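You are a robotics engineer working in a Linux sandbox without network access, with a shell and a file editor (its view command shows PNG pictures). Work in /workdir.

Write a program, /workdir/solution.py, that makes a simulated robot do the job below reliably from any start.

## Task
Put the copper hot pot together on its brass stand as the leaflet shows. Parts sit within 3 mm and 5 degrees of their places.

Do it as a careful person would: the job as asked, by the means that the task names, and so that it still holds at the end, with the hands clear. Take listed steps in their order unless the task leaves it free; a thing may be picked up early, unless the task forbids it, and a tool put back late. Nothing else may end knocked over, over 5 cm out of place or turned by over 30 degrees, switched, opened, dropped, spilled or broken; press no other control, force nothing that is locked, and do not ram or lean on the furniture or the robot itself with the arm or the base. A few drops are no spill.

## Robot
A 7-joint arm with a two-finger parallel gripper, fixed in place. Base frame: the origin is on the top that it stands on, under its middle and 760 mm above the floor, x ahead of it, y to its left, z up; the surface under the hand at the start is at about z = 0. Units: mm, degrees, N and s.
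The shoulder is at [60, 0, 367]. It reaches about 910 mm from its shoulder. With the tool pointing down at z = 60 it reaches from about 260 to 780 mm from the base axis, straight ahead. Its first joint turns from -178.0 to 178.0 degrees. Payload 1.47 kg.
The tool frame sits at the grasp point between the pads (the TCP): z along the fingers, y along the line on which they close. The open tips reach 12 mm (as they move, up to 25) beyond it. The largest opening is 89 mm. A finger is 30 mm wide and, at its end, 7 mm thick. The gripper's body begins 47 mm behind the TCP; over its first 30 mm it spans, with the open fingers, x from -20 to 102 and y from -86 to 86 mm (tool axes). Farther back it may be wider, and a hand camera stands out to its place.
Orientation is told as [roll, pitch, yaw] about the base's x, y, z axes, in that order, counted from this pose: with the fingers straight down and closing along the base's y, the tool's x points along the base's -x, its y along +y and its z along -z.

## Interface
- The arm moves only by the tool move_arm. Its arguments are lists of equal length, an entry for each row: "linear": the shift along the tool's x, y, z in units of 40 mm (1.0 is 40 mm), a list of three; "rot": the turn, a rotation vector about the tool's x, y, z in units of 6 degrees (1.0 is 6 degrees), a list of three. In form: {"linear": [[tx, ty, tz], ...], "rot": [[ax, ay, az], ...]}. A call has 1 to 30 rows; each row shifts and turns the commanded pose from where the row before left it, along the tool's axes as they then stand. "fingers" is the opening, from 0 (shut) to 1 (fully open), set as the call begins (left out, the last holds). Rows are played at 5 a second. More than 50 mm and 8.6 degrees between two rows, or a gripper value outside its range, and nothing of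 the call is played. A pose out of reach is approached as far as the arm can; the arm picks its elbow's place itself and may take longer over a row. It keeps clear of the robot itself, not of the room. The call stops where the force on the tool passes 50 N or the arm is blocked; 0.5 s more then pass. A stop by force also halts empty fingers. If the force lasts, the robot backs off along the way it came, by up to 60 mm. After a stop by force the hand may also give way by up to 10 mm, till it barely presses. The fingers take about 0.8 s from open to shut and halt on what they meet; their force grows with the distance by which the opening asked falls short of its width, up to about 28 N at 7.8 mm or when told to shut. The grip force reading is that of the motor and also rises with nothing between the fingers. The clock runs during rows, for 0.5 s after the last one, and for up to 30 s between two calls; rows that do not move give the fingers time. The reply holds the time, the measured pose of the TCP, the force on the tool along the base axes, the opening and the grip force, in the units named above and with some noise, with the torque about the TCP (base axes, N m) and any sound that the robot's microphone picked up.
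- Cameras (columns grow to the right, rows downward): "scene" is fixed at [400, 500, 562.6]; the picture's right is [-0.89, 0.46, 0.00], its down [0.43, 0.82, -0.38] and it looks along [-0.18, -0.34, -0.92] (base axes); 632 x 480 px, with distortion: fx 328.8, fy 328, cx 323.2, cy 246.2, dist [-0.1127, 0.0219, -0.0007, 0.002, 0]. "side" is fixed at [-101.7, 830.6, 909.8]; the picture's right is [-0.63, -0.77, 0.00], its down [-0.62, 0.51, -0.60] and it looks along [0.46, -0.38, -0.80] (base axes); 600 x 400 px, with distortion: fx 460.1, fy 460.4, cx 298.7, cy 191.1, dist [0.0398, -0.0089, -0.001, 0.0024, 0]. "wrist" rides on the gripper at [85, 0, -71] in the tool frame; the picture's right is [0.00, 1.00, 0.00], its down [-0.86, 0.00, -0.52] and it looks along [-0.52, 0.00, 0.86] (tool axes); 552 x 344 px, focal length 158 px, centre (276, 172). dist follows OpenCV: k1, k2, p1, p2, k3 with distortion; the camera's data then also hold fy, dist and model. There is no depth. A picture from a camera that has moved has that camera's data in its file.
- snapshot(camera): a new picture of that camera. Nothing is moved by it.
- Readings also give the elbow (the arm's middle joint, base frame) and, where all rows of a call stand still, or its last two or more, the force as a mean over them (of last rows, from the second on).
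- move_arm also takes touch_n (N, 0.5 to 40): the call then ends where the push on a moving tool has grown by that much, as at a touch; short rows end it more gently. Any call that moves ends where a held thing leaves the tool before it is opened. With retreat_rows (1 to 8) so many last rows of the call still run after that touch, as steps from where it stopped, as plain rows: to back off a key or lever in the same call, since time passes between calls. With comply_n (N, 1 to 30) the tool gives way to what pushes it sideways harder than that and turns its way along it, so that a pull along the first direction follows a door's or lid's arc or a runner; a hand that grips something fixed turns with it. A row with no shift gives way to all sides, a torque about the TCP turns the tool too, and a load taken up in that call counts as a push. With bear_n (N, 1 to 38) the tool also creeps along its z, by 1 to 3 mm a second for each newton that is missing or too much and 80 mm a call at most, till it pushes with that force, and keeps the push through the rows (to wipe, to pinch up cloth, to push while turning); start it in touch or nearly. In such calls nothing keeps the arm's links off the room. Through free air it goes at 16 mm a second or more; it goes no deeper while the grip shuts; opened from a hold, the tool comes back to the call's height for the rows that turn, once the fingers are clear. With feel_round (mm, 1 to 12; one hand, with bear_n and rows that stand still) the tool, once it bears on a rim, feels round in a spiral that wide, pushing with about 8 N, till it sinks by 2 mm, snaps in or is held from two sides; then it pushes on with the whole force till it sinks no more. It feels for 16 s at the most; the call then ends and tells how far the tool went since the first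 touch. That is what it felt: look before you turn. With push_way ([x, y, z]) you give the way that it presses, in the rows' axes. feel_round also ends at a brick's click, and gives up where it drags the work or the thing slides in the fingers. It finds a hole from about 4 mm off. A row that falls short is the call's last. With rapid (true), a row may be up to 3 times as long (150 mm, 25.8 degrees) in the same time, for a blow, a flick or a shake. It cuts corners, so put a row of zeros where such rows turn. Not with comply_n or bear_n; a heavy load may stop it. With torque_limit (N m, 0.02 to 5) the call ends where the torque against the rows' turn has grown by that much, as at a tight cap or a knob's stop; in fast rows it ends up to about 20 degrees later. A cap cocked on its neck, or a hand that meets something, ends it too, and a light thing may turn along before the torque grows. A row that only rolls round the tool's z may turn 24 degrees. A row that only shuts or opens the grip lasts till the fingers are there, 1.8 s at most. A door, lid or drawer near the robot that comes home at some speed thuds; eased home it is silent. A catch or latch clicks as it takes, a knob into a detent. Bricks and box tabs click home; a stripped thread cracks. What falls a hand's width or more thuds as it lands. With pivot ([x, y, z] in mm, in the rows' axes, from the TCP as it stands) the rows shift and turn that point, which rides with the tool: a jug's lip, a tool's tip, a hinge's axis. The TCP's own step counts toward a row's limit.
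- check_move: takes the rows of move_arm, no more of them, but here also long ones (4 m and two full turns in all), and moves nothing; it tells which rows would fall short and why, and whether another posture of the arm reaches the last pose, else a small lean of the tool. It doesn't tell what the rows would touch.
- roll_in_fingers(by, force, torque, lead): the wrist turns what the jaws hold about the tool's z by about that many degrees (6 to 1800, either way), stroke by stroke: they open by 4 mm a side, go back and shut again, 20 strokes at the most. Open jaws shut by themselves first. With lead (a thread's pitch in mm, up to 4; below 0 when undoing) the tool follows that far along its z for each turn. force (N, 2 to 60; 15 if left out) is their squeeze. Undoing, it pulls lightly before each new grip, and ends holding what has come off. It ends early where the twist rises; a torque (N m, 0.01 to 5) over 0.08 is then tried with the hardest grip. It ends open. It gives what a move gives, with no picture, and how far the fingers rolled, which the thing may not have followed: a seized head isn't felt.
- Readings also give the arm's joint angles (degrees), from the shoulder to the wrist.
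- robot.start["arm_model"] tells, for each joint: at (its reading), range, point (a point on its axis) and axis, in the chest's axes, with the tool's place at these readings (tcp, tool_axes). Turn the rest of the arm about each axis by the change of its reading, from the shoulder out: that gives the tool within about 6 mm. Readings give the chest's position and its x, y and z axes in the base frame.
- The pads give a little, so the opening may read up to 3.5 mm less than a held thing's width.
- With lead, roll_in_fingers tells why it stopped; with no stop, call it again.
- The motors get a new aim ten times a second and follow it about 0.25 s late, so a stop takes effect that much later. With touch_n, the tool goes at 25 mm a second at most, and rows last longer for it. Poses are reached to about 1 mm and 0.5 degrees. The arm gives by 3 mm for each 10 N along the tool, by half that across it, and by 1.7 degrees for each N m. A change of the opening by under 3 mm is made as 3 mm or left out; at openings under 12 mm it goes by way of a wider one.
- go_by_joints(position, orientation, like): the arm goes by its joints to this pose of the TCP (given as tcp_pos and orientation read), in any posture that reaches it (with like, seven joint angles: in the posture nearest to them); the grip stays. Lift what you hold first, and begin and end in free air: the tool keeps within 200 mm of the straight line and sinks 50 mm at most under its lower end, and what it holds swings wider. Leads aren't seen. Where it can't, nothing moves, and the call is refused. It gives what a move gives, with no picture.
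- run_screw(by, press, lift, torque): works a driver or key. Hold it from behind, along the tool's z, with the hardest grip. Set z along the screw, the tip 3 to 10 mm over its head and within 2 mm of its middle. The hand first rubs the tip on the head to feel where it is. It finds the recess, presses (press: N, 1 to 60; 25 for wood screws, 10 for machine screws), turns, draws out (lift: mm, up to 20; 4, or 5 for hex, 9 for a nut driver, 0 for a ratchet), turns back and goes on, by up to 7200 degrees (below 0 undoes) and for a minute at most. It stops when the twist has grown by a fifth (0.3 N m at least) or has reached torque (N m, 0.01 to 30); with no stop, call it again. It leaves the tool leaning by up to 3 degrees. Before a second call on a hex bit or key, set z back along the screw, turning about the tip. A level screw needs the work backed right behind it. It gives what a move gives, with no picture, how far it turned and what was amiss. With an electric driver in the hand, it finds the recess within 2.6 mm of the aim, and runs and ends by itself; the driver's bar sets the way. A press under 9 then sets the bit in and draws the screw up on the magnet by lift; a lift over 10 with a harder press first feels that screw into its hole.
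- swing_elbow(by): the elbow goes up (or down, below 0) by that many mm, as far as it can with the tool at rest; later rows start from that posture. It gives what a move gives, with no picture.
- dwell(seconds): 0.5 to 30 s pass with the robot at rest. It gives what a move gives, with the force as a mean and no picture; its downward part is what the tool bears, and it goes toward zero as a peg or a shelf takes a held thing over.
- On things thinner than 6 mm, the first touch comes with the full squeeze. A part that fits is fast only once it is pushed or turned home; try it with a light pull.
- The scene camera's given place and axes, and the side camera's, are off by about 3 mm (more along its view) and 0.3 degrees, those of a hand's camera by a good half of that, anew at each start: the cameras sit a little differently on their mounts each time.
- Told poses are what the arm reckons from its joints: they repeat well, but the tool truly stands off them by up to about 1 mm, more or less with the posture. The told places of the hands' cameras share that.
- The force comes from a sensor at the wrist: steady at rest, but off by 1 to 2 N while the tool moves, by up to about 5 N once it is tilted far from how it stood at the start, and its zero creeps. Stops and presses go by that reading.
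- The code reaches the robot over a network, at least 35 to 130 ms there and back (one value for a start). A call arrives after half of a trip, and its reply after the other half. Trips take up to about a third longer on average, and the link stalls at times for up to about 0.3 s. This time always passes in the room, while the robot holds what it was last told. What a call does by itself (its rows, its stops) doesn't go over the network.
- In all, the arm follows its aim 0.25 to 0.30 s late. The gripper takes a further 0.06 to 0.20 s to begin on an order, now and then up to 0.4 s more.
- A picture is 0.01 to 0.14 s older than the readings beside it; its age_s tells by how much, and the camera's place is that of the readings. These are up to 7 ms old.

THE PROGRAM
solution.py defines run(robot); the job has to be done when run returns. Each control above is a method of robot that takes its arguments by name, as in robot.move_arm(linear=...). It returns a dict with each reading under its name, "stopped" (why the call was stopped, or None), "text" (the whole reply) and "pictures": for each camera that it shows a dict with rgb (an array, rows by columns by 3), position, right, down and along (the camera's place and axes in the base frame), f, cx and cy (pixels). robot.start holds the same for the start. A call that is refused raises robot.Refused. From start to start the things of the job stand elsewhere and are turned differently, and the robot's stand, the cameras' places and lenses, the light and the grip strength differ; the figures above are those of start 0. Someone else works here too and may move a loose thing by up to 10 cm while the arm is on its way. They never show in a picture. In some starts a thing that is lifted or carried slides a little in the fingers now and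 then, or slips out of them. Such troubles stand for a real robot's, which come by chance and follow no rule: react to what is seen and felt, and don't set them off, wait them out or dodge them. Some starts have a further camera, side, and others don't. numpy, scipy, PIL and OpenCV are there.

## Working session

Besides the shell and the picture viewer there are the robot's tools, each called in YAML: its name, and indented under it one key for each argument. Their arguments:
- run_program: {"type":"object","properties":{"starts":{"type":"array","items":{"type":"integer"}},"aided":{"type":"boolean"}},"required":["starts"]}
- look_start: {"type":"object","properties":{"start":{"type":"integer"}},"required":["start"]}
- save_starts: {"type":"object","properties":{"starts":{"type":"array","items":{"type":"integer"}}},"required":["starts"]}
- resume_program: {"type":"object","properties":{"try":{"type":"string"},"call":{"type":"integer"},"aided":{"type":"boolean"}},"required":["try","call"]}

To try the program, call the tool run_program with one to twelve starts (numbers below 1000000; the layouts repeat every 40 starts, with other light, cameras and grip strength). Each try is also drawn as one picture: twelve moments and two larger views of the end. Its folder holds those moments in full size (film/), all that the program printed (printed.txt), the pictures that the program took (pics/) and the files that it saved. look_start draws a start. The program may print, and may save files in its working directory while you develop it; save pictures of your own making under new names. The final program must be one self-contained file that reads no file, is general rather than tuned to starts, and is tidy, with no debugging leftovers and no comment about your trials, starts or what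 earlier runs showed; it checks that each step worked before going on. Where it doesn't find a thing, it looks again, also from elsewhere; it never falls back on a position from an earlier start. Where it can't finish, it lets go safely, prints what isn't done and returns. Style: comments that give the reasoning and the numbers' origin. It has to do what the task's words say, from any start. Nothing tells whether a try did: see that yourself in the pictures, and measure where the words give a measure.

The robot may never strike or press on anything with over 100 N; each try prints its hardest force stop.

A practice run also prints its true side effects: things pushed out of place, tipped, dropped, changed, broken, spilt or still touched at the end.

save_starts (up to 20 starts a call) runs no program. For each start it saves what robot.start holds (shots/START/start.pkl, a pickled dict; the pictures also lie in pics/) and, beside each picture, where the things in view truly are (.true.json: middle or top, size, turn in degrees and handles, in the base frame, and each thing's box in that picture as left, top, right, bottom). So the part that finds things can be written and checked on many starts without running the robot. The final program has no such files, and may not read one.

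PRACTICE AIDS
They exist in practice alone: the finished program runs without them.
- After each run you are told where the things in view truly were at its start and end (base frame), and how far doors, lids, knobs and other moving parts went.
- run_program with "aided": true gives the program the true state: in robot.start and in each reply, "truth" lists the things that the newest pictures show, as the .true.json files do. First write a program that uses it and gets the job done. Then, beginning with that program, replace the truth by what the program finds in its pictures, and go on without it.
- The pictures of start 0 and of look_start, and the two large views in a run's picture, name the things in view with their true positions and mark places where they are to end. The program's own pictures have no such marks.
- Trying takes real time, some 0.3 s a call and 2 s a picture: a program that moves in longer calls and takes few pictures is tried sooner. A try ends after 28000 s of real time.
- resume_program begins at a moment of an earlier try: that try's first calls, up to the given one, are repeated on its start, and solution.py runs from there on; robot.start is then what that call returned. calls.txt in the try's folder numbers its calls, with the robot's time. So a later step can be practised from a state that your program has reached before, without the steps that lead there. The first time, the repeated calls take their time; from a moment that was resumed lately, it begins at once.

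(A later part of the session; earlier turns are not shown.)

```bash
cd /workdir && cat src/a_geometry.py src/b_shapes.py src/c_things.py
```

```text
import collections
import contextlib
import copy
import functools
import itertools

import cv2
import numpy as np
from scipy import ndimage
from scipy.spatial import KDTree
from scipy.spatial.transform import Rotation

# ---------------------------------------------------------------- geometry
# Lengths are in mm and angles in degrees. A pose is a 4 x 4 matrix.

X, Y, Z = np.eye(3)


def pose(place=(0, 0, 0), axes=np.eye(3)):
    result = np.eye(4)
    result[:3, :3], result[:3, 3] = axes, place
    return result


def turn(vector, about=(0, 0, 0)):
    """The turn by a rotation vector about a point."""
    axes = Rotation.from_rotvec(vector, degrees=True).as_matrix()
    return pose(about - axes @ about, axes)


def raised(p, height):
    return pose(height * Z) @ p


def inverse(p):
    return pose(-p[:3, :3].T @ p[:3, 3], p[:3, :3].T)


def moved(p, points):
    return points @ p[:3, :3].T + p[:3, 3]


def nudged(p, change, about):
    """A pose shifted by change[:3] and turned by change[3:] about a point."""
    return pose(change[:3]) @ turn(change[3:], about) @ p


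def turn_between(a, b):
    return Rotation.from_matrix(b[:3, :3] @ a[:3, :3].T).as_rotvec(degrees=True)


def unspun(p, like):
    """A pose turned about its own z till it is as near to another as it gets."""
    own = inverse(p) @ like
    return p @ turn(heading((own[0, 0] + own[1, 1], own[1, 0] - own[0, 1])) * Z)


def apart(a, b):
    return norm(a[:3, 3] - b[:3, 3])


def norm(vectors):
    return np.linalg.norm(vectors, axis=-1)


def unit(vectors):
    return vectors / (norm(vectors)[..., None] + 1e-9)


def heading(vector):
    return np.degrees(np.arctan2(vector[1], vector[0]))


def toward(angle):
    """The level unit vector with this heading."""
    angle = np.radians(angle)
    return np.stack([np.cos(angle), np.sin(angle), 0 * angle], -1)


def wrapped(angle, period=360):
    return (angle + period / 2) % period - period / 2


def tilt(p):
    return np.degrees(np.arccos(np.clip(p[2, 2], -1, 1)))


def grid(*ranges):
    return np.stack(np.meshgrid(*ranges, indexing="ij"), -1).reshape(-1, len(ranges)).astype(float)


def square(centre, reach, pitch):
    """Places on the table round a centre."""
    span = np.arange(-reach, reach, pitch)
    return grid(span + centre[0], span + centre[1], [0])


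def few(rows, most):
    return rows[::len(rows) // most + 1]


def along(a, b, spacing):
    """Points spread evenly between two points."""
    count = int(norm(b - a) / spacing) + 1
    return a + (np.arange(count)[:, None] + 0.5) / count * (b - a)


# ------------------------------------------------------------------ shapes

class Solid:
    """A body of one colour, made from a flat outline that runs anticlockwise.

    A corner with a third entry is too blunt or too hidden to show in a picture.
    """
    CELL, MARGIN = 0.5, 30

    def __init__(self, colour, outline, at=pose()):
        self.colour, self.at = colour, at
        self.corners = np.array([corner[:2] for corner in outline], float)
        self.sharp = [len(corner) == 2 for corner in outline]
        self.sides = list(zip(self.corners, np.roll(self.corners, -1, 0)))

    def tabulate(self, sides):
        """Tables the signed distance to the outline, so that it is one look-up later."""
        self.low = self.corners.min(0) - self.MARGIN
        xs, ys = (np.arange(a, b + self.MARGIN, self.CELL) for a, b in zip(self.low, self.corners.max(0)))
        cells = grid(xs, ys)
        nearest, inside = np.inf, False
        for a, b in sides:
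            share = np.clip((cells - a) @ (b - a) / norm(b - a) ** 2, 0, 1)
            nearest = np.minimum(nearest, norm(cells - a - share[:, None] * (b - a)))
            level = (a[1] > cells[:, 1]) != (b[1] > cells[:, 1])
            inside ^= level & (cells[:, 0] < a[0] + (cells[:, 1] - a[1]) * (b[0] - a[0]) / (b[1] - a[1] + 1e-9))
        self.table = np.where(inside, -nearest, nearest).reshape(len(xs), len(ys))

    def flat_distance(self, u, v):
        u, v = (u - self.low[0]) / self.CELL, (v - self.low[1]) / self.CELL
        i, j = np.clip(u, 0, self.table.shape[0] - 1), np.clip(v, 0, self.table.shape[1] - 1)
        return self.table[(i + 0.5).astype(int), (j + 0.5).astype(int)] + self.CELL * np.hypot(u - i, v - j)


class Turned(Solid):
    """An outline in (radius, z), turned about z."""

    def __init__(self, colour, outline, at=pose()):
        super().__init__(colour, outline, at)
        self.sides = [(a, b) for a, b in self.sides if a[0] + b[0] > 0]
        self.tabulate(self.sides)
        self.skin = np.concatenate([self.circle(*p, 4) for a, b in self.sides for p in along(a, b, 4)])

    @staticmethod
    def circle(radius, z, spacing):
        count = int(2 * np.pi * radius / spacing) + 1
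        return radius * toward((np.arange(count) + 0.5) * 360 / count) + z * Z

    def distance(self, points):
        return self.flat_distance(np.hypot(points[..., 0], points[..., 1]), points[..., 2])

    def edges(self, eye, spacing):
        """Points and directions on the creases, and on the contours as seen from the eye."""
        for (radius, z), sharp in zip(self.corners, self.sharp):
            if sharp and radius > 0:
                points = self.circle(radius, z, spacing)
                yield points, np.cross(Z, points)
        for (r0, z0), (r1, z1) in self.sides:
            if abs(z1 - z0) > 5:
                cosine = (r0 + (r1 - r0) * (eye[2] - z0) / (z1 - z0)) / (norm(eye[:2]) + 1e-9)
                for side in (-1, 1) if abs(cosine) < 1 else ():
                    out = toward(heading(eye) + side * np.degrees(np.arccos(cosine)))
                    a, b = r0 * out + z0 * Z, r1 * out + z1 * Z
                    yield along(a, b, spacing), b - a


class Plate(Solid):
    """An outline in (x, z) with a thickness along y."""

    def __init__(self, colour, outline, thickness, at=pose()):
        super().__init__(colour, outline, at)
        self.half = thickness / 2
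        self.tabulate(self.sides)
        low, high = self.corners.min(0), self.corners.max(0)
        spans = (low[0], high[0]), (-self.half, self.half), (low[1], high[1])
        points = grid(*(np.linspace(a, b, int((b - a) / 4) + 2) for a, b in spans))
        self.skin = points[abs(self.distance(points)) < 0.5]

    def distance(self, points):
        flat, across = self.flat_distance(points[..., 0], points[..., 2]), abs(points[..., 1]) - self.half
        return np.where((flat > 0) & (across > 0), np.hypot(flat, across), np.maximum(flat, across))

    def edges(self, eye, spacing):
        for (x0, z0), (x1, z1) in self.sides:
            a, b, half = x0 * X + z0 * Z, x1 * X + z1 * Z, self.half * Y
            for start, end in (a - half, b - half), (a + half, b + half), (a - half, a + half):
                yield along(start, end, spacing), end - start


class Shape:
    """A thing's solids. Its origin is the middle of its underside, with z up."""

    def __init__(self, *solids):
        self.solids, self.round = solids, all(isinstance(s, Turned) and not s.at[:3, 3].any() for s in solids)
        fitted = len(solids) > 1 and not self.round and not solids[0].at[:3, 3].any()
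        self.body, self.fittings = (Shape(solids[0]), Shape(*solids[1:])) if fitted else (self, None)
        self.skin = np.concatenate([moved(s.at, s.skin) for s in solids])
        self.colours = np.concatenate([[s.colour] * len(s.skin) for s in solids])
        self.sample = np.random.default_rng(0).permutation(len(self.skin))[:300]
        self.height, self.radius = self.skin[:, 2].max(), norm(self.skin[:, :2]).max()
        self.middle = Z * self.height / 2
        self.bound = norm(self.skin - self.middle).max()

    def distance(self, at, points, limit=30):
        """Signed distance of points from the thing at that pose, told up to a limit."""
        result = np.full(points.shape[:-1], float(limit))
        offsets = points - moved(at, self.middle)
        near = np.einsum("...i,...i", offsets, offsets) < (self.bound + limit) ** 2
        if near.any():
            each = [s.distance(moved(inverse(at @ s.at), points[near])) for s in self.solids]
            result[near] = np.minimum(np.min(each, 0), limit)
        return result

    def grounded(self, at):
        """The thing turned as in that pose, on the table with its middle over the origin."""
        return pose(-np.r_[moved(at, self.middle)[:2], moved(at, self.skin)[:, 2].min()]) @ at

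    def top(self, at):
        """The points of the skin that face up."""
        skin = moved(at, self.skin[self.sample])
        return skin[self.distance(at, skin + 3 * Z) > 1.5]

    def stances(self, rests, pitch=15):
        """The grounded poses after these turns, at every heading that makes a difference."""
        return [self.grounded(turn(angle * Z) @ turn(rest)) for rest in rests
                for angle in ([0] if self.body.round and norm(rest) % 180 == 0 else range(0, 360, pitch))]

    def edges(self, at, eye, spacing):
        points, directions = [], []
        for solid in self.solids:
            frame = at @ solid.at
            for some, direction in solid.edges(moved(inverse(frame), eye), spacing):
                points.append(moved(frame, some))
                directions.append(np.broadcast_to(unit(direction) @ frame[:3, :3].T, some.shape))
        return np.concatenate(points), np.concatenate(directions)


def box(colour, x0, x1, y0, y1, z0, z1):
    return Plate(colour, [(x0, z0), (x1, z0), (x1, z1), (x0, z1)], y1 - y0, pose(Y * (y0 + y1) / 2))


def twice(solid):
    """A solid and its twin half a turn round."""
    twin = copy.copy(solid)
    twin.at = turn(180 * Z) @ solid.at
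    return solid, twin


# The kit's dimensions, measured in close pictures of it and with the fingers.
DULL = None
DIVIDER = Shape(Plate("steel", [(-26, 0), (14, 0), (26, 16.5), (26, 41), (-26, 41)], 3))
SHAPES = {
    "stand": Shape(Turned("brass", [
        (0, 0), (77.5, 0, DULL), (77.5, 3), (60.5, 8), (61, 54, DULL), (64, 54, DULL), (64, 58), (58.3, 58),
        (57.5, 8), (26, 8, DULL), (26, 15, DULL), (24, 15), (23, 8, DULL), (0, 8)])),
    "cup": Shape(
        Turned("steel", [(0, 0), (20, 0, DULL), (22, 1.5), (21.6, 30), (20.6, 26, DULL), (0, 26)]),
        Turned("pink", [(0, 26), (20.6, 26, DULL), (20.6, 28), (0, 28)])),
    "ring": Shape(Turned("black", [
        (23, 0), (26, 0), (26, 10.6), (15, 11), (15, 20), (11.5, 20), (11.5, 8), (23, 8, DULL)])),
    "pot": Shape(
        Turned("copper", [
            (53, 0, DULL), (56, 0), (56, 8, DULL), (67, 8, DULL), (79, 26, DULL), (80, 56, DULL), (84.4, 60),
            (77.5, 60), (76.5, 28, DULL), (66, 11.5), (23, 12), (21.3, 100), (17.5, 100, DULL),
            (17.5, 112, DULL), (15, 112), (20, 8, DULL), (53, 8, DULL)]),
        *twice(Plate("brass", [
            (15, 80), (20, 80), (20, 97), (14, 103), (-14, 103), (-20, 97), (-20, 80), (-15, 80), (-15, 94),
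            (-11, 98), (11, 98), (15, 94)], 2, pose(48 * Z) @ turn(90 * X)))),
    "first divider": DIVIDER,
    "second divider": DIVIDER,
    "lid": Shape(
        Turned("copper", [
            (72, 0, DULL), (75, 0), (76, 6, DULL), (82.2, 7.8), (26.8, 23.4), (27, 37), (23, 37),
            (23, 21, DULL), (72, 6, DULL)]),
        *twice(Turned("brass", [
            (0, 15), (3.5, 15, DULL), (3.5, 24, DULL), (7, 25, DULL), (7, 32), (0, 33)], pose(55 * X)))),
    "flue": Shape(Turned("brass", [(19.7, 0), (23, 0), (19, 66), (15.2, 66)])),
    "cap": Shape(
        Turned("copper", [(0, 0), (13, 0), (13.5, 8, DULL), (21, 8, DULL), (21, 10.5), (7.2, 15.3), (0, 15.3)]),
        Turned("black", [(0, 14), (7.5, 14, DULL), (7.5, 28.5), (0, 30)])),
    "rack": Shape(box("wood", -37.5, 37.5, -45, 45, 0, 18)),
    "leaflet": Shape(Plate("paper", [(-97, 1), (-94, 0), (58, 264), (55, 265)], 420, turn(90 * Z))),
    "pedestal": Shape(box("black", -150, 145, -140, 235, 0, 100)),  # the plate that the arm stands on
}

# A grip: the width there, how low on the part the fingers may reach, and how much higher than
# that a leaning pad's edge may cross the part's axis (a third of the band that can be held).
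Grip = collections.namedtuple("Grip", "width low rise")
# A step of the leaflet: what the part goes on, where on that, how deep it goes in, after what turn
# it looks the same again, and its grips, the best first.
Step = collections.namedtuple("Step", "base seat depth period grips")
ROUND = 15  # a round part is tried at every 15 degrees
ANY = range(0, 360, ROUND)
STEPS = {
    "cup": Step("stand", 8 * Z, 7, ROUND, [Grip(43.6, 12, 6), Grip(43.6, 4, 9)]),
    "ring": Step("cup", 22 * Z, 8, ROUND, [Grip(51.2, 2.5, 2.5)]),
    "pot": Step("stand", 50 * Z, 8, 180, [Grip(45.6, 58, 12), Grip(44.8, 70, 10)]),
    "first divider": Step("pot", (50, 0, 12), 110, 360, [Grip(3, 22, 7)]),
    "second divider": Step("pot", (50, 0, 12), 110, 360, [Grip(3, 22, 7)]),
    "lid": Step("pot", 54.5 * Z, 37, 180, [Grip(53, 25.5, 4)]),
    "flue": Step("pot", 100 * Z, 12, ROUND, [Grip(43.7, 14, 15), Grip(41.5, 34, 10)]),
    "cap": Step("flue", 58 * Z, 8, ROUND, [Grip(16, 16, 4), Grip(42, 3, 2)]),
}
DIVIDERS = "first divider", "second divider"


def across(width, height, spins=ANY):
    """Ways to pinch a part across its axis, each as the width and a frame whose y is the line of closing."""
    return [(width, turn(spin * Z) @ pose(height * Z)) for spin in spins]


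def endwise(height):
    """Ways to pinch a part by its top and its underside."""
    return [(height, pose(height / 2 * Z) @ turn(side * X)) for side in (90, -90)]


# A part that falls: the turns, from upright on, after which it can rest on the table, and the ways to pinch it.
Fall = collections.namedtuple("Fall", "rests pinches")
FALLS = {
    "cup": Fall(np.outer((0, 90, 180), X), across(43.6, 15) + endwise(30)),
    "ring": Fall(np.outer((0, 90, 180), X), across(51.2, 5) + endwise(20)),
    "pot": Fall([0 * X], across(44, 85)),
    "lid": Fall([0 * X], across(53, 33)),
    "flue": Fall(np.outer((0, 93.5, 180), X), across(42.5, 31) + endwise(66)),
    "cap": Fall(np.outer((0, 124, 180), X), across(42, 9) + endwise(30)),
    **dict.fromkeys(DIVIDERS, Fall([0 * X, 90 * X, -90 * X, 54 * Y, 90 * Y, -90 * Y, 180 * Y],
                                   across(3, 21, (0, 180)) + across(52, 31, (90, 270)) + endwise(41))),
}

# ------------------------------------------------------------ hand and arm

OPEN = 89


def tip(gap):
    """How far the finger tips reach beyond the TCP: they swing on links 55 mm long."""
    return np.sqrt(55 ** 2 - (gap / 2 - 9) ** 2) - 29.7


def hand_blocks(gap):
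    """The hand as blocks, each spanned between two sections (x0, x1, y0, y1, z) in the tool's axes."""
    y, z = gap / 2, tip(gap)
    finger = [
        [(-16, 16, y, y + 7, z), (-16, 16, y, y + 7, z - 9)],
        [(-16, 16, y, y + 13, z - 9), (-16, 16, y, y + 14, z - 41)],
        [(-15, 15, y + 3, y + 19, z - 41), (-15, 15, y + 3, y + 22, z - 50)],
        [(-15, 15, y + 3, y + 19, z - 50), (-15, 15, 12, 36, -76)],
        [(-9, 9, y + 8, y + 22, z - 45), (-9, 9, y + 20, 0.8 * y + 51, z - 69)],
        [(-9, 9, y + 20, 0.8 * y + 51, z - 69), (-9, 9, 30, 0.7 * y + 55, -90)]]
    body = [
        [(-20, 20, -40, 40, -47), (-33, 33, -52, 52, -80)],
        [(-55, 33, -52, 52, -80), (-55, 37, -52, 52, -150)],
        [(-40, 40, -50, 50, -150), (-40, 40, -50, 50, -210)],
        [(74, 112, -15, 15, -66), (74, 112, -15, 15, -108)],  # the camera
        [(74, 112, -10, 10, -108), (30, 60, -10, 10, -135)]]  # its strut
    return finger + [[(a, b, -d, -c, e) for a, b, c, d, e in block] for block in finger], body


@functools.cache
def hand_points(gap):
    """Points all over the hand; close together on the fingers, which come nearest to things."""
    points = []
    for blocks, spacing in zip(hand_blocks(gap), (6, 14)):
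        for first, last in np.array(blocks):
            for x0, x1, y0, y1, z in np.linspace(first, last, int(abs(last[4] - first[4]) / spacing) + 2):
                xs, ys = (np.linspace(a, b, int((b - a) / spacing) + 2) for a, b in ((x0, x1), (y0, y1)))
                points += [grid(xs, [y0, y1], [z]), grid([x0, x1], ys[1:-1], [z])]
    return np.concatenate(points)
```

```bash
cd /workdir && cat src/d_vision.py src/e_arm.py
```

```text
# ------------------------------------------------------------------ seeing
# A thing is found by its colour, and then placed exactly by laying the edges of its shape
# on those of the picture. `others` is always a list of (shape, pose) that may hide it.

COLOURS = ["brass", "copper", "pink", "wood", "black", "paper", "steel", "glint"]


def ramp(value, zero, one):
    return np.clip((value - zero) / (one - zero), 0, 1)


def surroundings(layer):
    return cv2.resize(ndimage.median_filter(layer[::6, ::6], 15), layer.shape[::-1])


def likeness(rgb):
    """How much each pixel looks like each of the COLOURS, by ratios that shade doesn't change.

    The bounds lie between the clusters that the materials form under all the lights.
    """
    red, green, blue = cv2.split(np.log(cv2.GaussianBlur(rgb, (0, 0), 1) + 12))
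    a, b, bright, white = red - green, green - blue, red - np.median(red), np.minimum(red, blue)
    # Black iron has nearly the table's hue, so it is told by being less green than the table round it.
    table = surroundings(np.where(b > -0.05, -0.35, a))
    pink = ramp(a, 0.05, 0.2) * ramp(b, -0.05, -0.15)
    grey = ramp(a, -0.25, -0.15) * ramp(a, 0.15, 0.08) * ramp(b, 0.1, 0.03)
    return np.dstack([
        ramp(b - a, 0.1, 0.25) * ramp(b, -0.1, 0.05),
        ramp(a - b, 0, 0.08) * ramp(a, 0.03, 0.18) * ramp(b, -0.15, -0.03),
        pink,
        ramp(abs(b - a - 0.06), 0.2, 0.1) * ramp(b, -0.05, 0.03) * ramp(a, 0.3, 0.23),
        ramp(a - table, 0.03, 0.12) * ramp(b, 0.1, 0) * ramp(a, 0.3, 0.15) * ramp(bright, 0.6, 0.3),
        grey * ramp(bright, 0.3, 0.6),
        1 - 2 * pink,  # steel mirrors any colour, but is never mistaken for the fuel
        (grey * ramp(bright, 0, 0.3) + ramp(white - surroundings(white), 0.03, 0.2)) / 2])  # steel that faces up


class View:
    """A picture made ready for matching. The hulls are sets of points round what the robot hides in it."""

    def __init__(self, picture, hulls, mount=pose()):
        self.told = pose(picture["position"], np.transpose([picture[k] for k in ("right", "down", "along")]))
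        self.focal = np.array([picture["f"], picture.get("fy", picture["f"])])
        self.centre, self.lens = np.array([picture["cx"], picture["cy"]]) - 0.5, picture.get("dist")
        self.remount(mount)
        rgb = np.asarray(picture["rgb"], np.float32)
        self.colours = likeness(rgb)
        opposed = np.float32([[0.33, 0.34, 0.33], [0.7, 0, -0.7], [0.5, -1, 0.5]])
        self.image = np.log(cv2.GaussianBlur(rgb, (0, 0), 0.6) + 40) @ opposed.T
        # Each pixel's edge direction as a doubled angle: of length 1 on a clear edge and 0 in the grain.
        down, right = np.gradient(self.image, axis=(0, 1))
        xx, xy, yy = (cv2.GaussianBlur(p.sum(2), (0, 0), 0.8) for p in (right * right, right * down, down * down))
        self.slant = np.dstack([xx - yy, 2 * xy]) / (xx + yy + 3 * np.median(xx + yy))[..., None]
        self.broad_slant = cv2.GaussianBlur(self.slant, (0, 0), 1.5)
        self.open = np.zeros(rgb.shape[:2], bool)
        self.open[3:-3, 3:-3] = True
        for hull in hulls:
            self.open &= ~self.cover(hull)

    def remount(self, mount):
        self.camera = self.told @ mount
        self.eye = self.camera[:3, 3]

    def project(self, points):
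        seen = (points - self.eye) @ self.camera[:3, :3]
        flat = seen[..., :2] / np.maximum(seen[..., 2:], 1)
        if self.lens is not None:
            k1, k2, p1, p2, k3 = self.lens
            square = np.minimum((flat ** 2).sum(-1, keepdims=True), 2.5)  # the model folds back beyond the picture
            flat = (flat * (1 + square * (k1 + square * (k2 + square * k3)))
                    + 2 * flat * np.clip(flat @ (p2, p1), -0.1, 0.1)[..., None] + square * (p2, p1))
        return flat * self.focal + self.centre

    def cover(self, points):
        """The pixels within the points' hull, and two more all round."""
        mask = np.zeros(self.open.shape, np.uint8)
        points = points[(points - self.eye) @ self.camera[:3, 2] > 10]
        if len(points):
            cv2.fillConvexPoly(mask, cv2.convexHull(self.project(points).round().astype(np.int32)), 1)
        return cv2.dilate(mask, np.ones((5, 5))) > 0

    def read(self, layer, points):
        pixels = np.clip(self.project(points) + 0.5, 0, np.array(layer.shape[1::-1]) - 1).astype(int)
        return layer[pixels[..., 1], pixels[..., 0]]

    def clear(self, points, things):
        """Which points have a line of sight to the camera past these things."""
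        clear, ahead = np.ones(len(points), bool), unit(self.eye - points)
        for shape, at in things:
            middle = moved(at, shape.middle) - points
            close = clear & (norm(np.cross(ahead, middle)) < shape.bound)
            steps = np.arange(-shape.bound, shape.bound, 2) + (ahead * middle).sum(1)[close, None]
            rays = points[close, None] + ahead[close, None] * np.maximum(steps, 1.5)[..., None]
            clear[close] = shape.distance(at, rays, 1).min(1) > -0.5
        return clear

    def outline(self, shape, at, others, spacing=None):
        """The edge points that show, their normals in the picture, and their share of an open view."""
        pixel = norm(moved(at, shape.middle) - self.eye) / self.focal[0]
        points, directions = shape.edges(at, self.eye, spacing or max(min(2 * pixel, 4), shape.bound / 20))
        keep = self.clear(points, [(shape, at)])
        count = keep.sum()
        keep &= self.read(self.open, points)
        keep[keep] = self.clear(points[keep], others)
        return points[keep], self.normals(points[keep], directions[keep]), keep.sum() / (count + 1)

    def normals(self, points, directions):
        return unit(self.project(points + 0.1 * directions) - self.project(points))[..., ::-1] * (1, -1)

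    def agreement(self, slant, points, normals):
        """1 where the picture has an edge with this normal at each point, 0 for chance."""
        x, y = np.moveaxis(normals, -1, 0)
        doubled = np.stack([x * x - y * y, 2 * x * y], -1)
        return (self.read(slant, points) * doubled).sum((-1, -2)) / (x.shape[-1] + 1)

    def nearest_edges(self, points, normals, reach):
        """For each point the best edge within reach along its normal, to a part of a pixel, and its weight."""
        pixels, steps = self.project(points), np.arange(-reach - 1, reach + 1.1, 0.25)
        lines = (pixels[:, None] + normals[:, None] * steps[:, None]).astype(np.float32)
        values = cv2.remap(self.image, lines, None, cv2.INTER_CUBIC, borderMode=cv2.BORDER_REPLICATE)
        slope, steps = norm(values[:, 4:] - values[:, :-4]), steps[3:-3]
        before, here, after = slope[:, :-2], slope[:, 1:-1], slope[:, 2:]
        merit = (here > before) * (here >= after) * here * np.exp(-(steps / reach) ** 2)
        best = np.arange(len(points)), merit.argmax(1)
        before, here, after = before[best], here[best], after[best]
        offset = steps[best[1]] + 0.125 * np.clip((before - after) / (before - 2 * here + after - 1e-9), -1, 1)
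        return pixels + normals * offset[:, None], (merit[best] > 0) * here ** 2 / (here ** 2 + 0.06 ** 2)

    def other_edges(self, things):
        """The broad slant of the edges that these things don't account for."""
        known = np.zeros_like(self.slant)
        for shape, at in things:
            points, normals, _ = self.outline(shape, at, things, 2)
            for pixel, (x, y) in zip(self.project(points).round().astype(int), normals):
                cv2.circle(known, pixel, 2, (x * x - y * y, 2 * x * y), -1)
        return cv2.GaussianBlur(self.slant * ((self.slant * known).sum(2, keepdims=True) < 0.5), (0, 0), 1.5)

    def other_colours(self, things):
        """The colours that these things don't account for; nothing of the leaflet's drawings counts."""
        layers = self.colours * self.open[..., None]
        for shape, at in things:
            for solid in shape.solids:
                layer = slice(None) if solid.colour == "paper" else COLOURS.index(solid.colour)
                layers[self.cover(moved(at @ solid.at, solid.skin[::5])), layer] = 0
        return layers


def quality(shape, at, views, others):
    """How well the pictures show this thing at this pose: 0.45 to 0.9 where it is so."""
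    total = weight = 0
    skin, colours = moved(at, shape.skin[shape.sample]), shape.colours[shape.sample]
    for view in views:
        points, normals, share = view.outline(shape, at, others)
        facing = shape.distance(at, skin + 4 * unit(view.eye - skin)) > 1  # a grazing view shows no colour
        seen = facing & view.read(view.open, skin) & view.clear(skin, [(shape, at)] + others)
        telling = seen & (colours != "steel")
        if share > 0.2 and seen.any():
            alike = view.read(view.colours, skin)[np.arange(len(skin)), [COLOURS.index(c) for c in colours]]
            colour = alike[telling if telling.sum() > 10 else seen].mean()
            total += share * view.agreement(view.slant, points, normals) * ramp(colour, 0, 0.5)
            weight += share
    return total / max(weight, 0.5)


def align(sightings, y, reaches):
    """Lays outlines on the pictures' edges, which it seeks within each of the reaches in turn.

    sightings(y) lists (view, shape, pose, others) for the unknowns y. These are counted in their
    own expected spread, so that what the pictures don't tell goes to zero.
    """
    for reach in reaches:
        marks = []
        for index, (view, shape, at, others) in enumerate(sightings(y)):
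            points, normals, _ = view.outline(shape, at, others)
            if len(points):
                marks.append((index, moved(inverse(at), points), normals, *view.nearest_edges(points, normals, reach)))
        if not marks:
            break

        def misfit(y):
            now = sightings(y)
            return np.concatenate([((now[i][0].project(moved(now[i][2], own)) - found) * normals).sum(1)
                                   for i, own, normals, found, _ in marks])

        errors, change, ones = misfit(y), 0 * y, np.eye(len(y))
        slopes = np.array([(misfit(y + 0.01 * step) - errors) / 0.01 for step in ones])
        for trust in np.geomspace(reach, reach / 4, 5):  # far-off edges count for less and less
            weights = np.concatenate([m[4] for m in marks]) / (1 + ((errors + change @ slopes) / trust) ** 2)
            change = -np.linalg.solve(slopes * weights @ slopes.T + ones, slopes @ (weights * errors) + y)
        y = y + change
    return y


def fit(shape, at, views, others, slack, axes=np.eye(3), trials=1200):
    """The pose near `at` that suits the pictures best; slack is how far it may shift and turn in these axes."""
    spread, y = np.kron(np.eye(2), axes) * slack, np.zeros(6)

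    def placed(y):
        return nudged(at, spread @ y, moved(at, shape.middle))

    for scale in 1, 0.3:
        steps = scale * np.r_[[0 * y], np.random.default_rng(0).uniform(-1, 1, (trials, 6))]
        shifts, turns = np.split(steps @ spread.T, 2, axis=1)
        turns = Rotation.from_rotvec(-turns, degrees=True).as_matrix()
        middle, merit = moved(placed(y), shape.middle), -0.003 * norm(steps)
        for view in views:
            points, normals, share = view.outline(shape, placed(y), others)
            points = (few(points, 120) - middle) @ turns + middle + shifts[:, None]
            merit += share * view.agreement(view.broad_slant if scale == 1 else view.slant, points, few(normals, 120))
        y = y + steps[merit.argmax()]
    return placed(align(lambda y: [(view, shape, placed(y), others) for view in views], y, (3, 2, 1.5)))


def face(shape, at, views, others):
    """Turns the pot or the lid about its axis to where its handles or knobs are seen; leaves other things."""
    if not shape.fittings:
        return at
    others = others + [(shape.body, at)]
    return max((at @ turn(angle * Z) for angle in range(-90, 90, 3)),
               key=lambda choice: quality(shape.fittings, choice, views, others))


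def peaks(merit, shape, stances, places, count):
    """The best few poses of a table of merits by place and stance, none close to a better one."""
    best = []
    while len(best) < count and merit.max(initial=0) > 0.1:
        i, j = np.unravel_index(merit.argmax(), merit.shape)
        best.append(pose(places[i]) @ stances[j])
        alike = [norm(turn_between(stance, stances[j])) < 40 for stance in stances]
        merit[np.ix_(norm(places - places[i]) < 0.4 * shape.bound, alike)] = 0
    return best


def guess_by_colour(shape, stances, places, views, others):
    """Of each stance shifted to each place, those with most of the thing's colour on it and least round it."""
    skin, colours = shape.skin[shape.sample], shape.colours[shape.sample]
    colour = next(solid.colour for solid in shape.solids if solid.colour != "steel")
    skin, sizes = skin[colours == colour][:50], (1, 1.7)
    if colour == "paper":  # drawings cover much of the sheet, so it is told by its white margin
        skin, sizes = few(shape.edges(pose(), Z, 30)[0], 50), (0.88, 1.15)
    layers = [(view, view.other_colours(others)[..., COLOURS.index(colour)]) for view in views]
    middles = places + moved(stances[0], skin.mean(0))
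    places = places[sum(view.read(cv2.blur(layer, (15, 15)), middles) for view, layer in layers) > 0.15]
    merit = np.zeros((len(places), len(stances)))
    for j, stance in enumerate(stances):
        for sign, size in zip((1, -1), sizes):
            points = places[:, None] + moved(stance, size * skin + (1 - size) * skin.mean(0))
            merit[:, j] += sign * sum(view.read(layer, points).mean(-1) for view, layer in layers)
    return peaks(merit, shape, stances, places, 8)


def guess_by_edges(shape, stances, places, views, others):
    """Of each stance shifted to each place, those that lie best on edges and have the thing's colour on top. Slow."""
    merit, colour = np.zeros((len(places), len(stances))), COLOURS.index(shape.solids[0].colour.replace("steel", "glint"))
    tiles = (places - places.min(0)) // (3 * shape.bound)  # within a tile the thing looks much the same
    tops = [few(shape.top(stance), 12) for stance in stances]
    for view in views:
        slant, shown = view.other_edges(others), view.clear(places + shape.bound * Z, others)
        for tile in np.unique(tiles[shown], axis=0):
            within = shown & (tiles == tile).all(1)
            centre, some = places[within].mean(0), places[within, None]
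            for j, stance in enumerate(stances):
                points, normals, share = view.outline(shape.body, pose(centre) @ stance, [])
                merit[within, j] += (share * view.agreement(slant, few(points, 50) - centre + some, few(normals, 50))
                                     * (0.5 + view.read(view.colours[..., colour], tops[j] + some).mean(1)))
    return peaks(merit, shape, stances, places, 10)


def edge_heading(views, inside, roughly):
    """The heading of the table's edge that lies to the right when one looks roughly along it from inside."""
    headings = roughly + np.arange(-40, 40, 0.5)
    ahead = toward(headings)[:, None, None]
    points = inside + np.cross(ahead, Z) * np.arange(90, 450, 4)[:, None, None] + ahead * np.arange(-400, 400, 20)[:, None]
    merit = sum(view.agreement(view.broad_slant * view.open[..., None], points, view.normals(points, ahead))
                for view in views)
    return headings[merit.max(1).argmax()]


# ------------------------------------------------------------------ moving

BALL = unit(np.array([p for p in grid(*[range(-2, 3)] * 3) if abs(p).max() == 2]))


class Setback(Exception):
    """A step didn't work; the text says what was seen or felt."""


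class Stuck(Exception):
    """The job can't go on; the text says why."""


def hand(azimuth, lean=0):
    """The tool's axes with the camera's side toward the azimuth, and the fingers leaning that way."""
    return turn(azimuth * Z) @ turn(-lean * Y) @ turn(180 * X)


def between(a, b, step, turn_step):
    """Poses on the straight way from a (left out) to b."""
    change = np.r_[b[:3, 3] - a[:3, 3], turn_between(a, b)]
    count = int(max(norm(change[:3]) / step, norm(change[3:]) / turn_step)) + 1
    return [nudged(a, change * (i + 1) / count, a[:3, 3]) for i in range(count)]


class Arm:
    """Moves the tool through poses in the base frame, and knows what the joints allow."""

    def __init__(self, robot):
        self.robot, self.reading = robot, robot.start
        model, chest = robot.start["arm_model"], np.array(robot.start["chest position"])
        self.zero, self.axes, self.pivots = np.array(model["at"]), np.array(model["axis"]), model["point"] + chest
        self.end = pose(model["tcp"] + chest, np.transpose(model["tool_axes"]))
        self.foot = self.pivots[0] * (1, 1, 0)
        self.limits = np.array(model["range"]) + (12, -12)
        self.limits[3] = 42, 175  # the elbow: short of stretched, where it whips round

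    @property
    def tool(self):
        axes = Rotation.from_euler("xyz", self.reading["orientation"], degrees=True).as_matrix()
        return pose(self.reading["tcp_pos"], axes * (-1, 1, -1))

    @property
    def gap(self):
        return self.reading["finger_gap"]

    @property
    def holding(self):
        return self.gap > 1.5 and "left the tool" not in str(self.reading["stopped"])

    def azimuth(self, place):
        return heading(place - self.foot)

    def links(self, angles):
        """For rows of joint angles: the tool's poses, and each joint's point and axis."""
        frames, points, axes = np.tile(np.eye(4), (len(angles), 1, 1)), [], []
        for pivot, axis, change in zip(self.pivots, self.axes, (angles - self.zero).T):
            points.append(frames[:, :3, :3] @ pivot + frames[:, :3, 3])
            axes.append(frames[:, :3, :3] @ axis)
            frames[:, :3, :3] = frames[:, :3, :3] @ Rotation.from_rotvec(np.outer(change, axis), degrees=True).as_matrix()
            frames[:, :3, 3] = points[-1] - frames[:, :3, :3] @ pivot
        return frames @ self.end, np.stack(points, 1), np.stack(axes, 1)

    def postures(self, tools):
        """Joint angles with the elbow up for each tool pose, and whether they reach it."""
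        tools = np.array(tools)
        first = heading((tools[:, :3, 3] - self.foot).T)
        angles = np.tile([0.0, 20, 0, 110, 0, 45, 0], (len(tools), 1))
        angles[:, 0], angles[:, 6] = first, wrapped(first - 90 - heading(tools[:, :3, 1].T))
        for _ in range(30):
            now, points, axes = self.links(angles)
            twist = Rotation.from_matrix(tools[:, :3, :3] @ now[:, :3, :3].transpose(0, 2, 1)).as_rotvec()
            error = np.c_[tools[:, :3, 3] - now[:, :3, 3], 200 * twist]
            effect = np.dstack([np.cross(axes, now[:, None, :3, 3] - points), 200 * axes])
            effect[:, 2] = 0  # the third joint would swing the elbow sideways
            step = np.linalg.solve(effect @ effect.transpose(0, 2, 1) + 20 * np.eye(7), effect @ error[..., None])[..., 0]
            angles += np.degrees(step / np.maximum(1, abs(step).max(1, keepdims=True) / 0.3))
            if norm(error).max() < 0.5:
                break
        return angles, (norm(error) < 0.5) & ((angles > self.limits[:, 0]) & (angles < self.limits[:, 1])).all(1)

    def underside(self, angles):
        """For rows of joint angles, points under the forearm and the wrist, taken as 60 mm in radius."""
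        joints = self.links(angles)[1]
        middles = np.concatenate([np.linspace(joints[:, 3], joints[:, 4], 6, axis=1), joints[:, 6:]], 1)
        return (middles[:, :, None] + 60 * BALL[BALL[:, 2] <= 0]).reshape(len(angles), -1, 3)

    def hulls(self, camera):
        """Sets of points round the pieces of the robot that a camera sees."""
        if camera == "wrist":  # the fingers, and the gripper's body across the foot of the picture
            blocks = hand_blocks(self.gap)[0] + [[(-20, 28, -200, 200, -47), (-20, 28, -200, 200, -80)]]
            return [moved(self.tool, np.concatenate([grid(s[:2], s[2:4], s[4:]) for s in block])) for block in blocks]
        joints = [*self.links(np.array([self.reading["joint angles"]]))[1][0], self.tool[:3, 3]]
        return [np.r_[a + 80 * BALL, b + 80 * BALL] for a, b in zip([self.foot] + joints, joints)]

    def play(self, poses, **options):
        """Runs through the poses, one a row. Tells whether a touch ended it; any other stop is a Setback."""
        poses = [*poses, poses[-1]]  # a row at rest lets the arm settle
        while poses:  # each call starts from the measured pose, so that no error adds up
            poses = between(self.tool, poses[0], 45, 8) + poses[1:]
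            some, poses = [self.tool] + poses[:30], poses[30:]
            steps = [inverse(a) @ b for a, b in zip(some, some[1:])]
            self.reading = self.robot.move_arm(linear=[(s[:3, 3] / 40).tolist() for s in steps],
                                               rot=[(turn_between(pose(), s) / 6).tolist() for s in steps], **options)
            stopped = self.reading["stopped"]
            if stopped and "as was asked" in stopped:
                return True
            if stopped or (apart(self.tool, some[-1]) > 10 and "bear_n" not in options):
                raise Setback((stopped or "the arm fell short").split(": ", 1)[-1].split(";")[0])
        return False

    def go(self, *way, step=25, **options):
        """Goes straight from pose to pose, in rows of at most `step` mm and 7.5 degrees."""
        fine = [p for a, b in zip((self.tool,) + way, way) for p in between(a, b, step / 5, 1.5)]
        rows = [self.tool]
        for now, following in zip(fine, fine[1:]):
            if apart(rows[-1], following) > step or norm(turn_between(rows[-1], following)) > 7.5:
                rows.append(now)
        return self.play(rows[1:] + fine[-1:], **options)

    def press(self, poses, force, **options):
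        """Pushes straight down, at first at rest so that the force builds up, and then through the poses."""
        poses = [self.tool] * 8 + few(poses[::-1], 21)[::-1]  # one call, as the next would undo its creep
        self.play(poses, bear_n=force, push_way=(-self.tool[2, :3]).tolist(), **options)

    def fingers(self, gap):
        self.play([self.tool], fingers=min(gap / OPEN, 1))

    def raise_elbow(self):
        """The elbow drifts to one side as the hand turns, but the plans count on it being at its highest."""
        if norm(self.links(self.postures([self.tool])[0])[1][0, 3] - self.reading["elbow"]) > 50:
            with contextlib.suppress(self.robot.Refused):
                self.reading = self.robot.swing_elbow(by=200)

    def swing_to(self, goal):
        """Goes by the joints, which also brings the elbow up. Only for use high above everything."""
        orientation = Rotation.from_matrix(goal[:3, :3] * (-1, 1, -1)).as_euler("xyz", degrees=True)
        self.reading = self.robot.go_by_joints(position=goal[:3, 3].tolist(), orientation=orientation.tolist(),
                                               like=self.postures([goal])[0][0].tolist())
        self.play([self.tool])
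```

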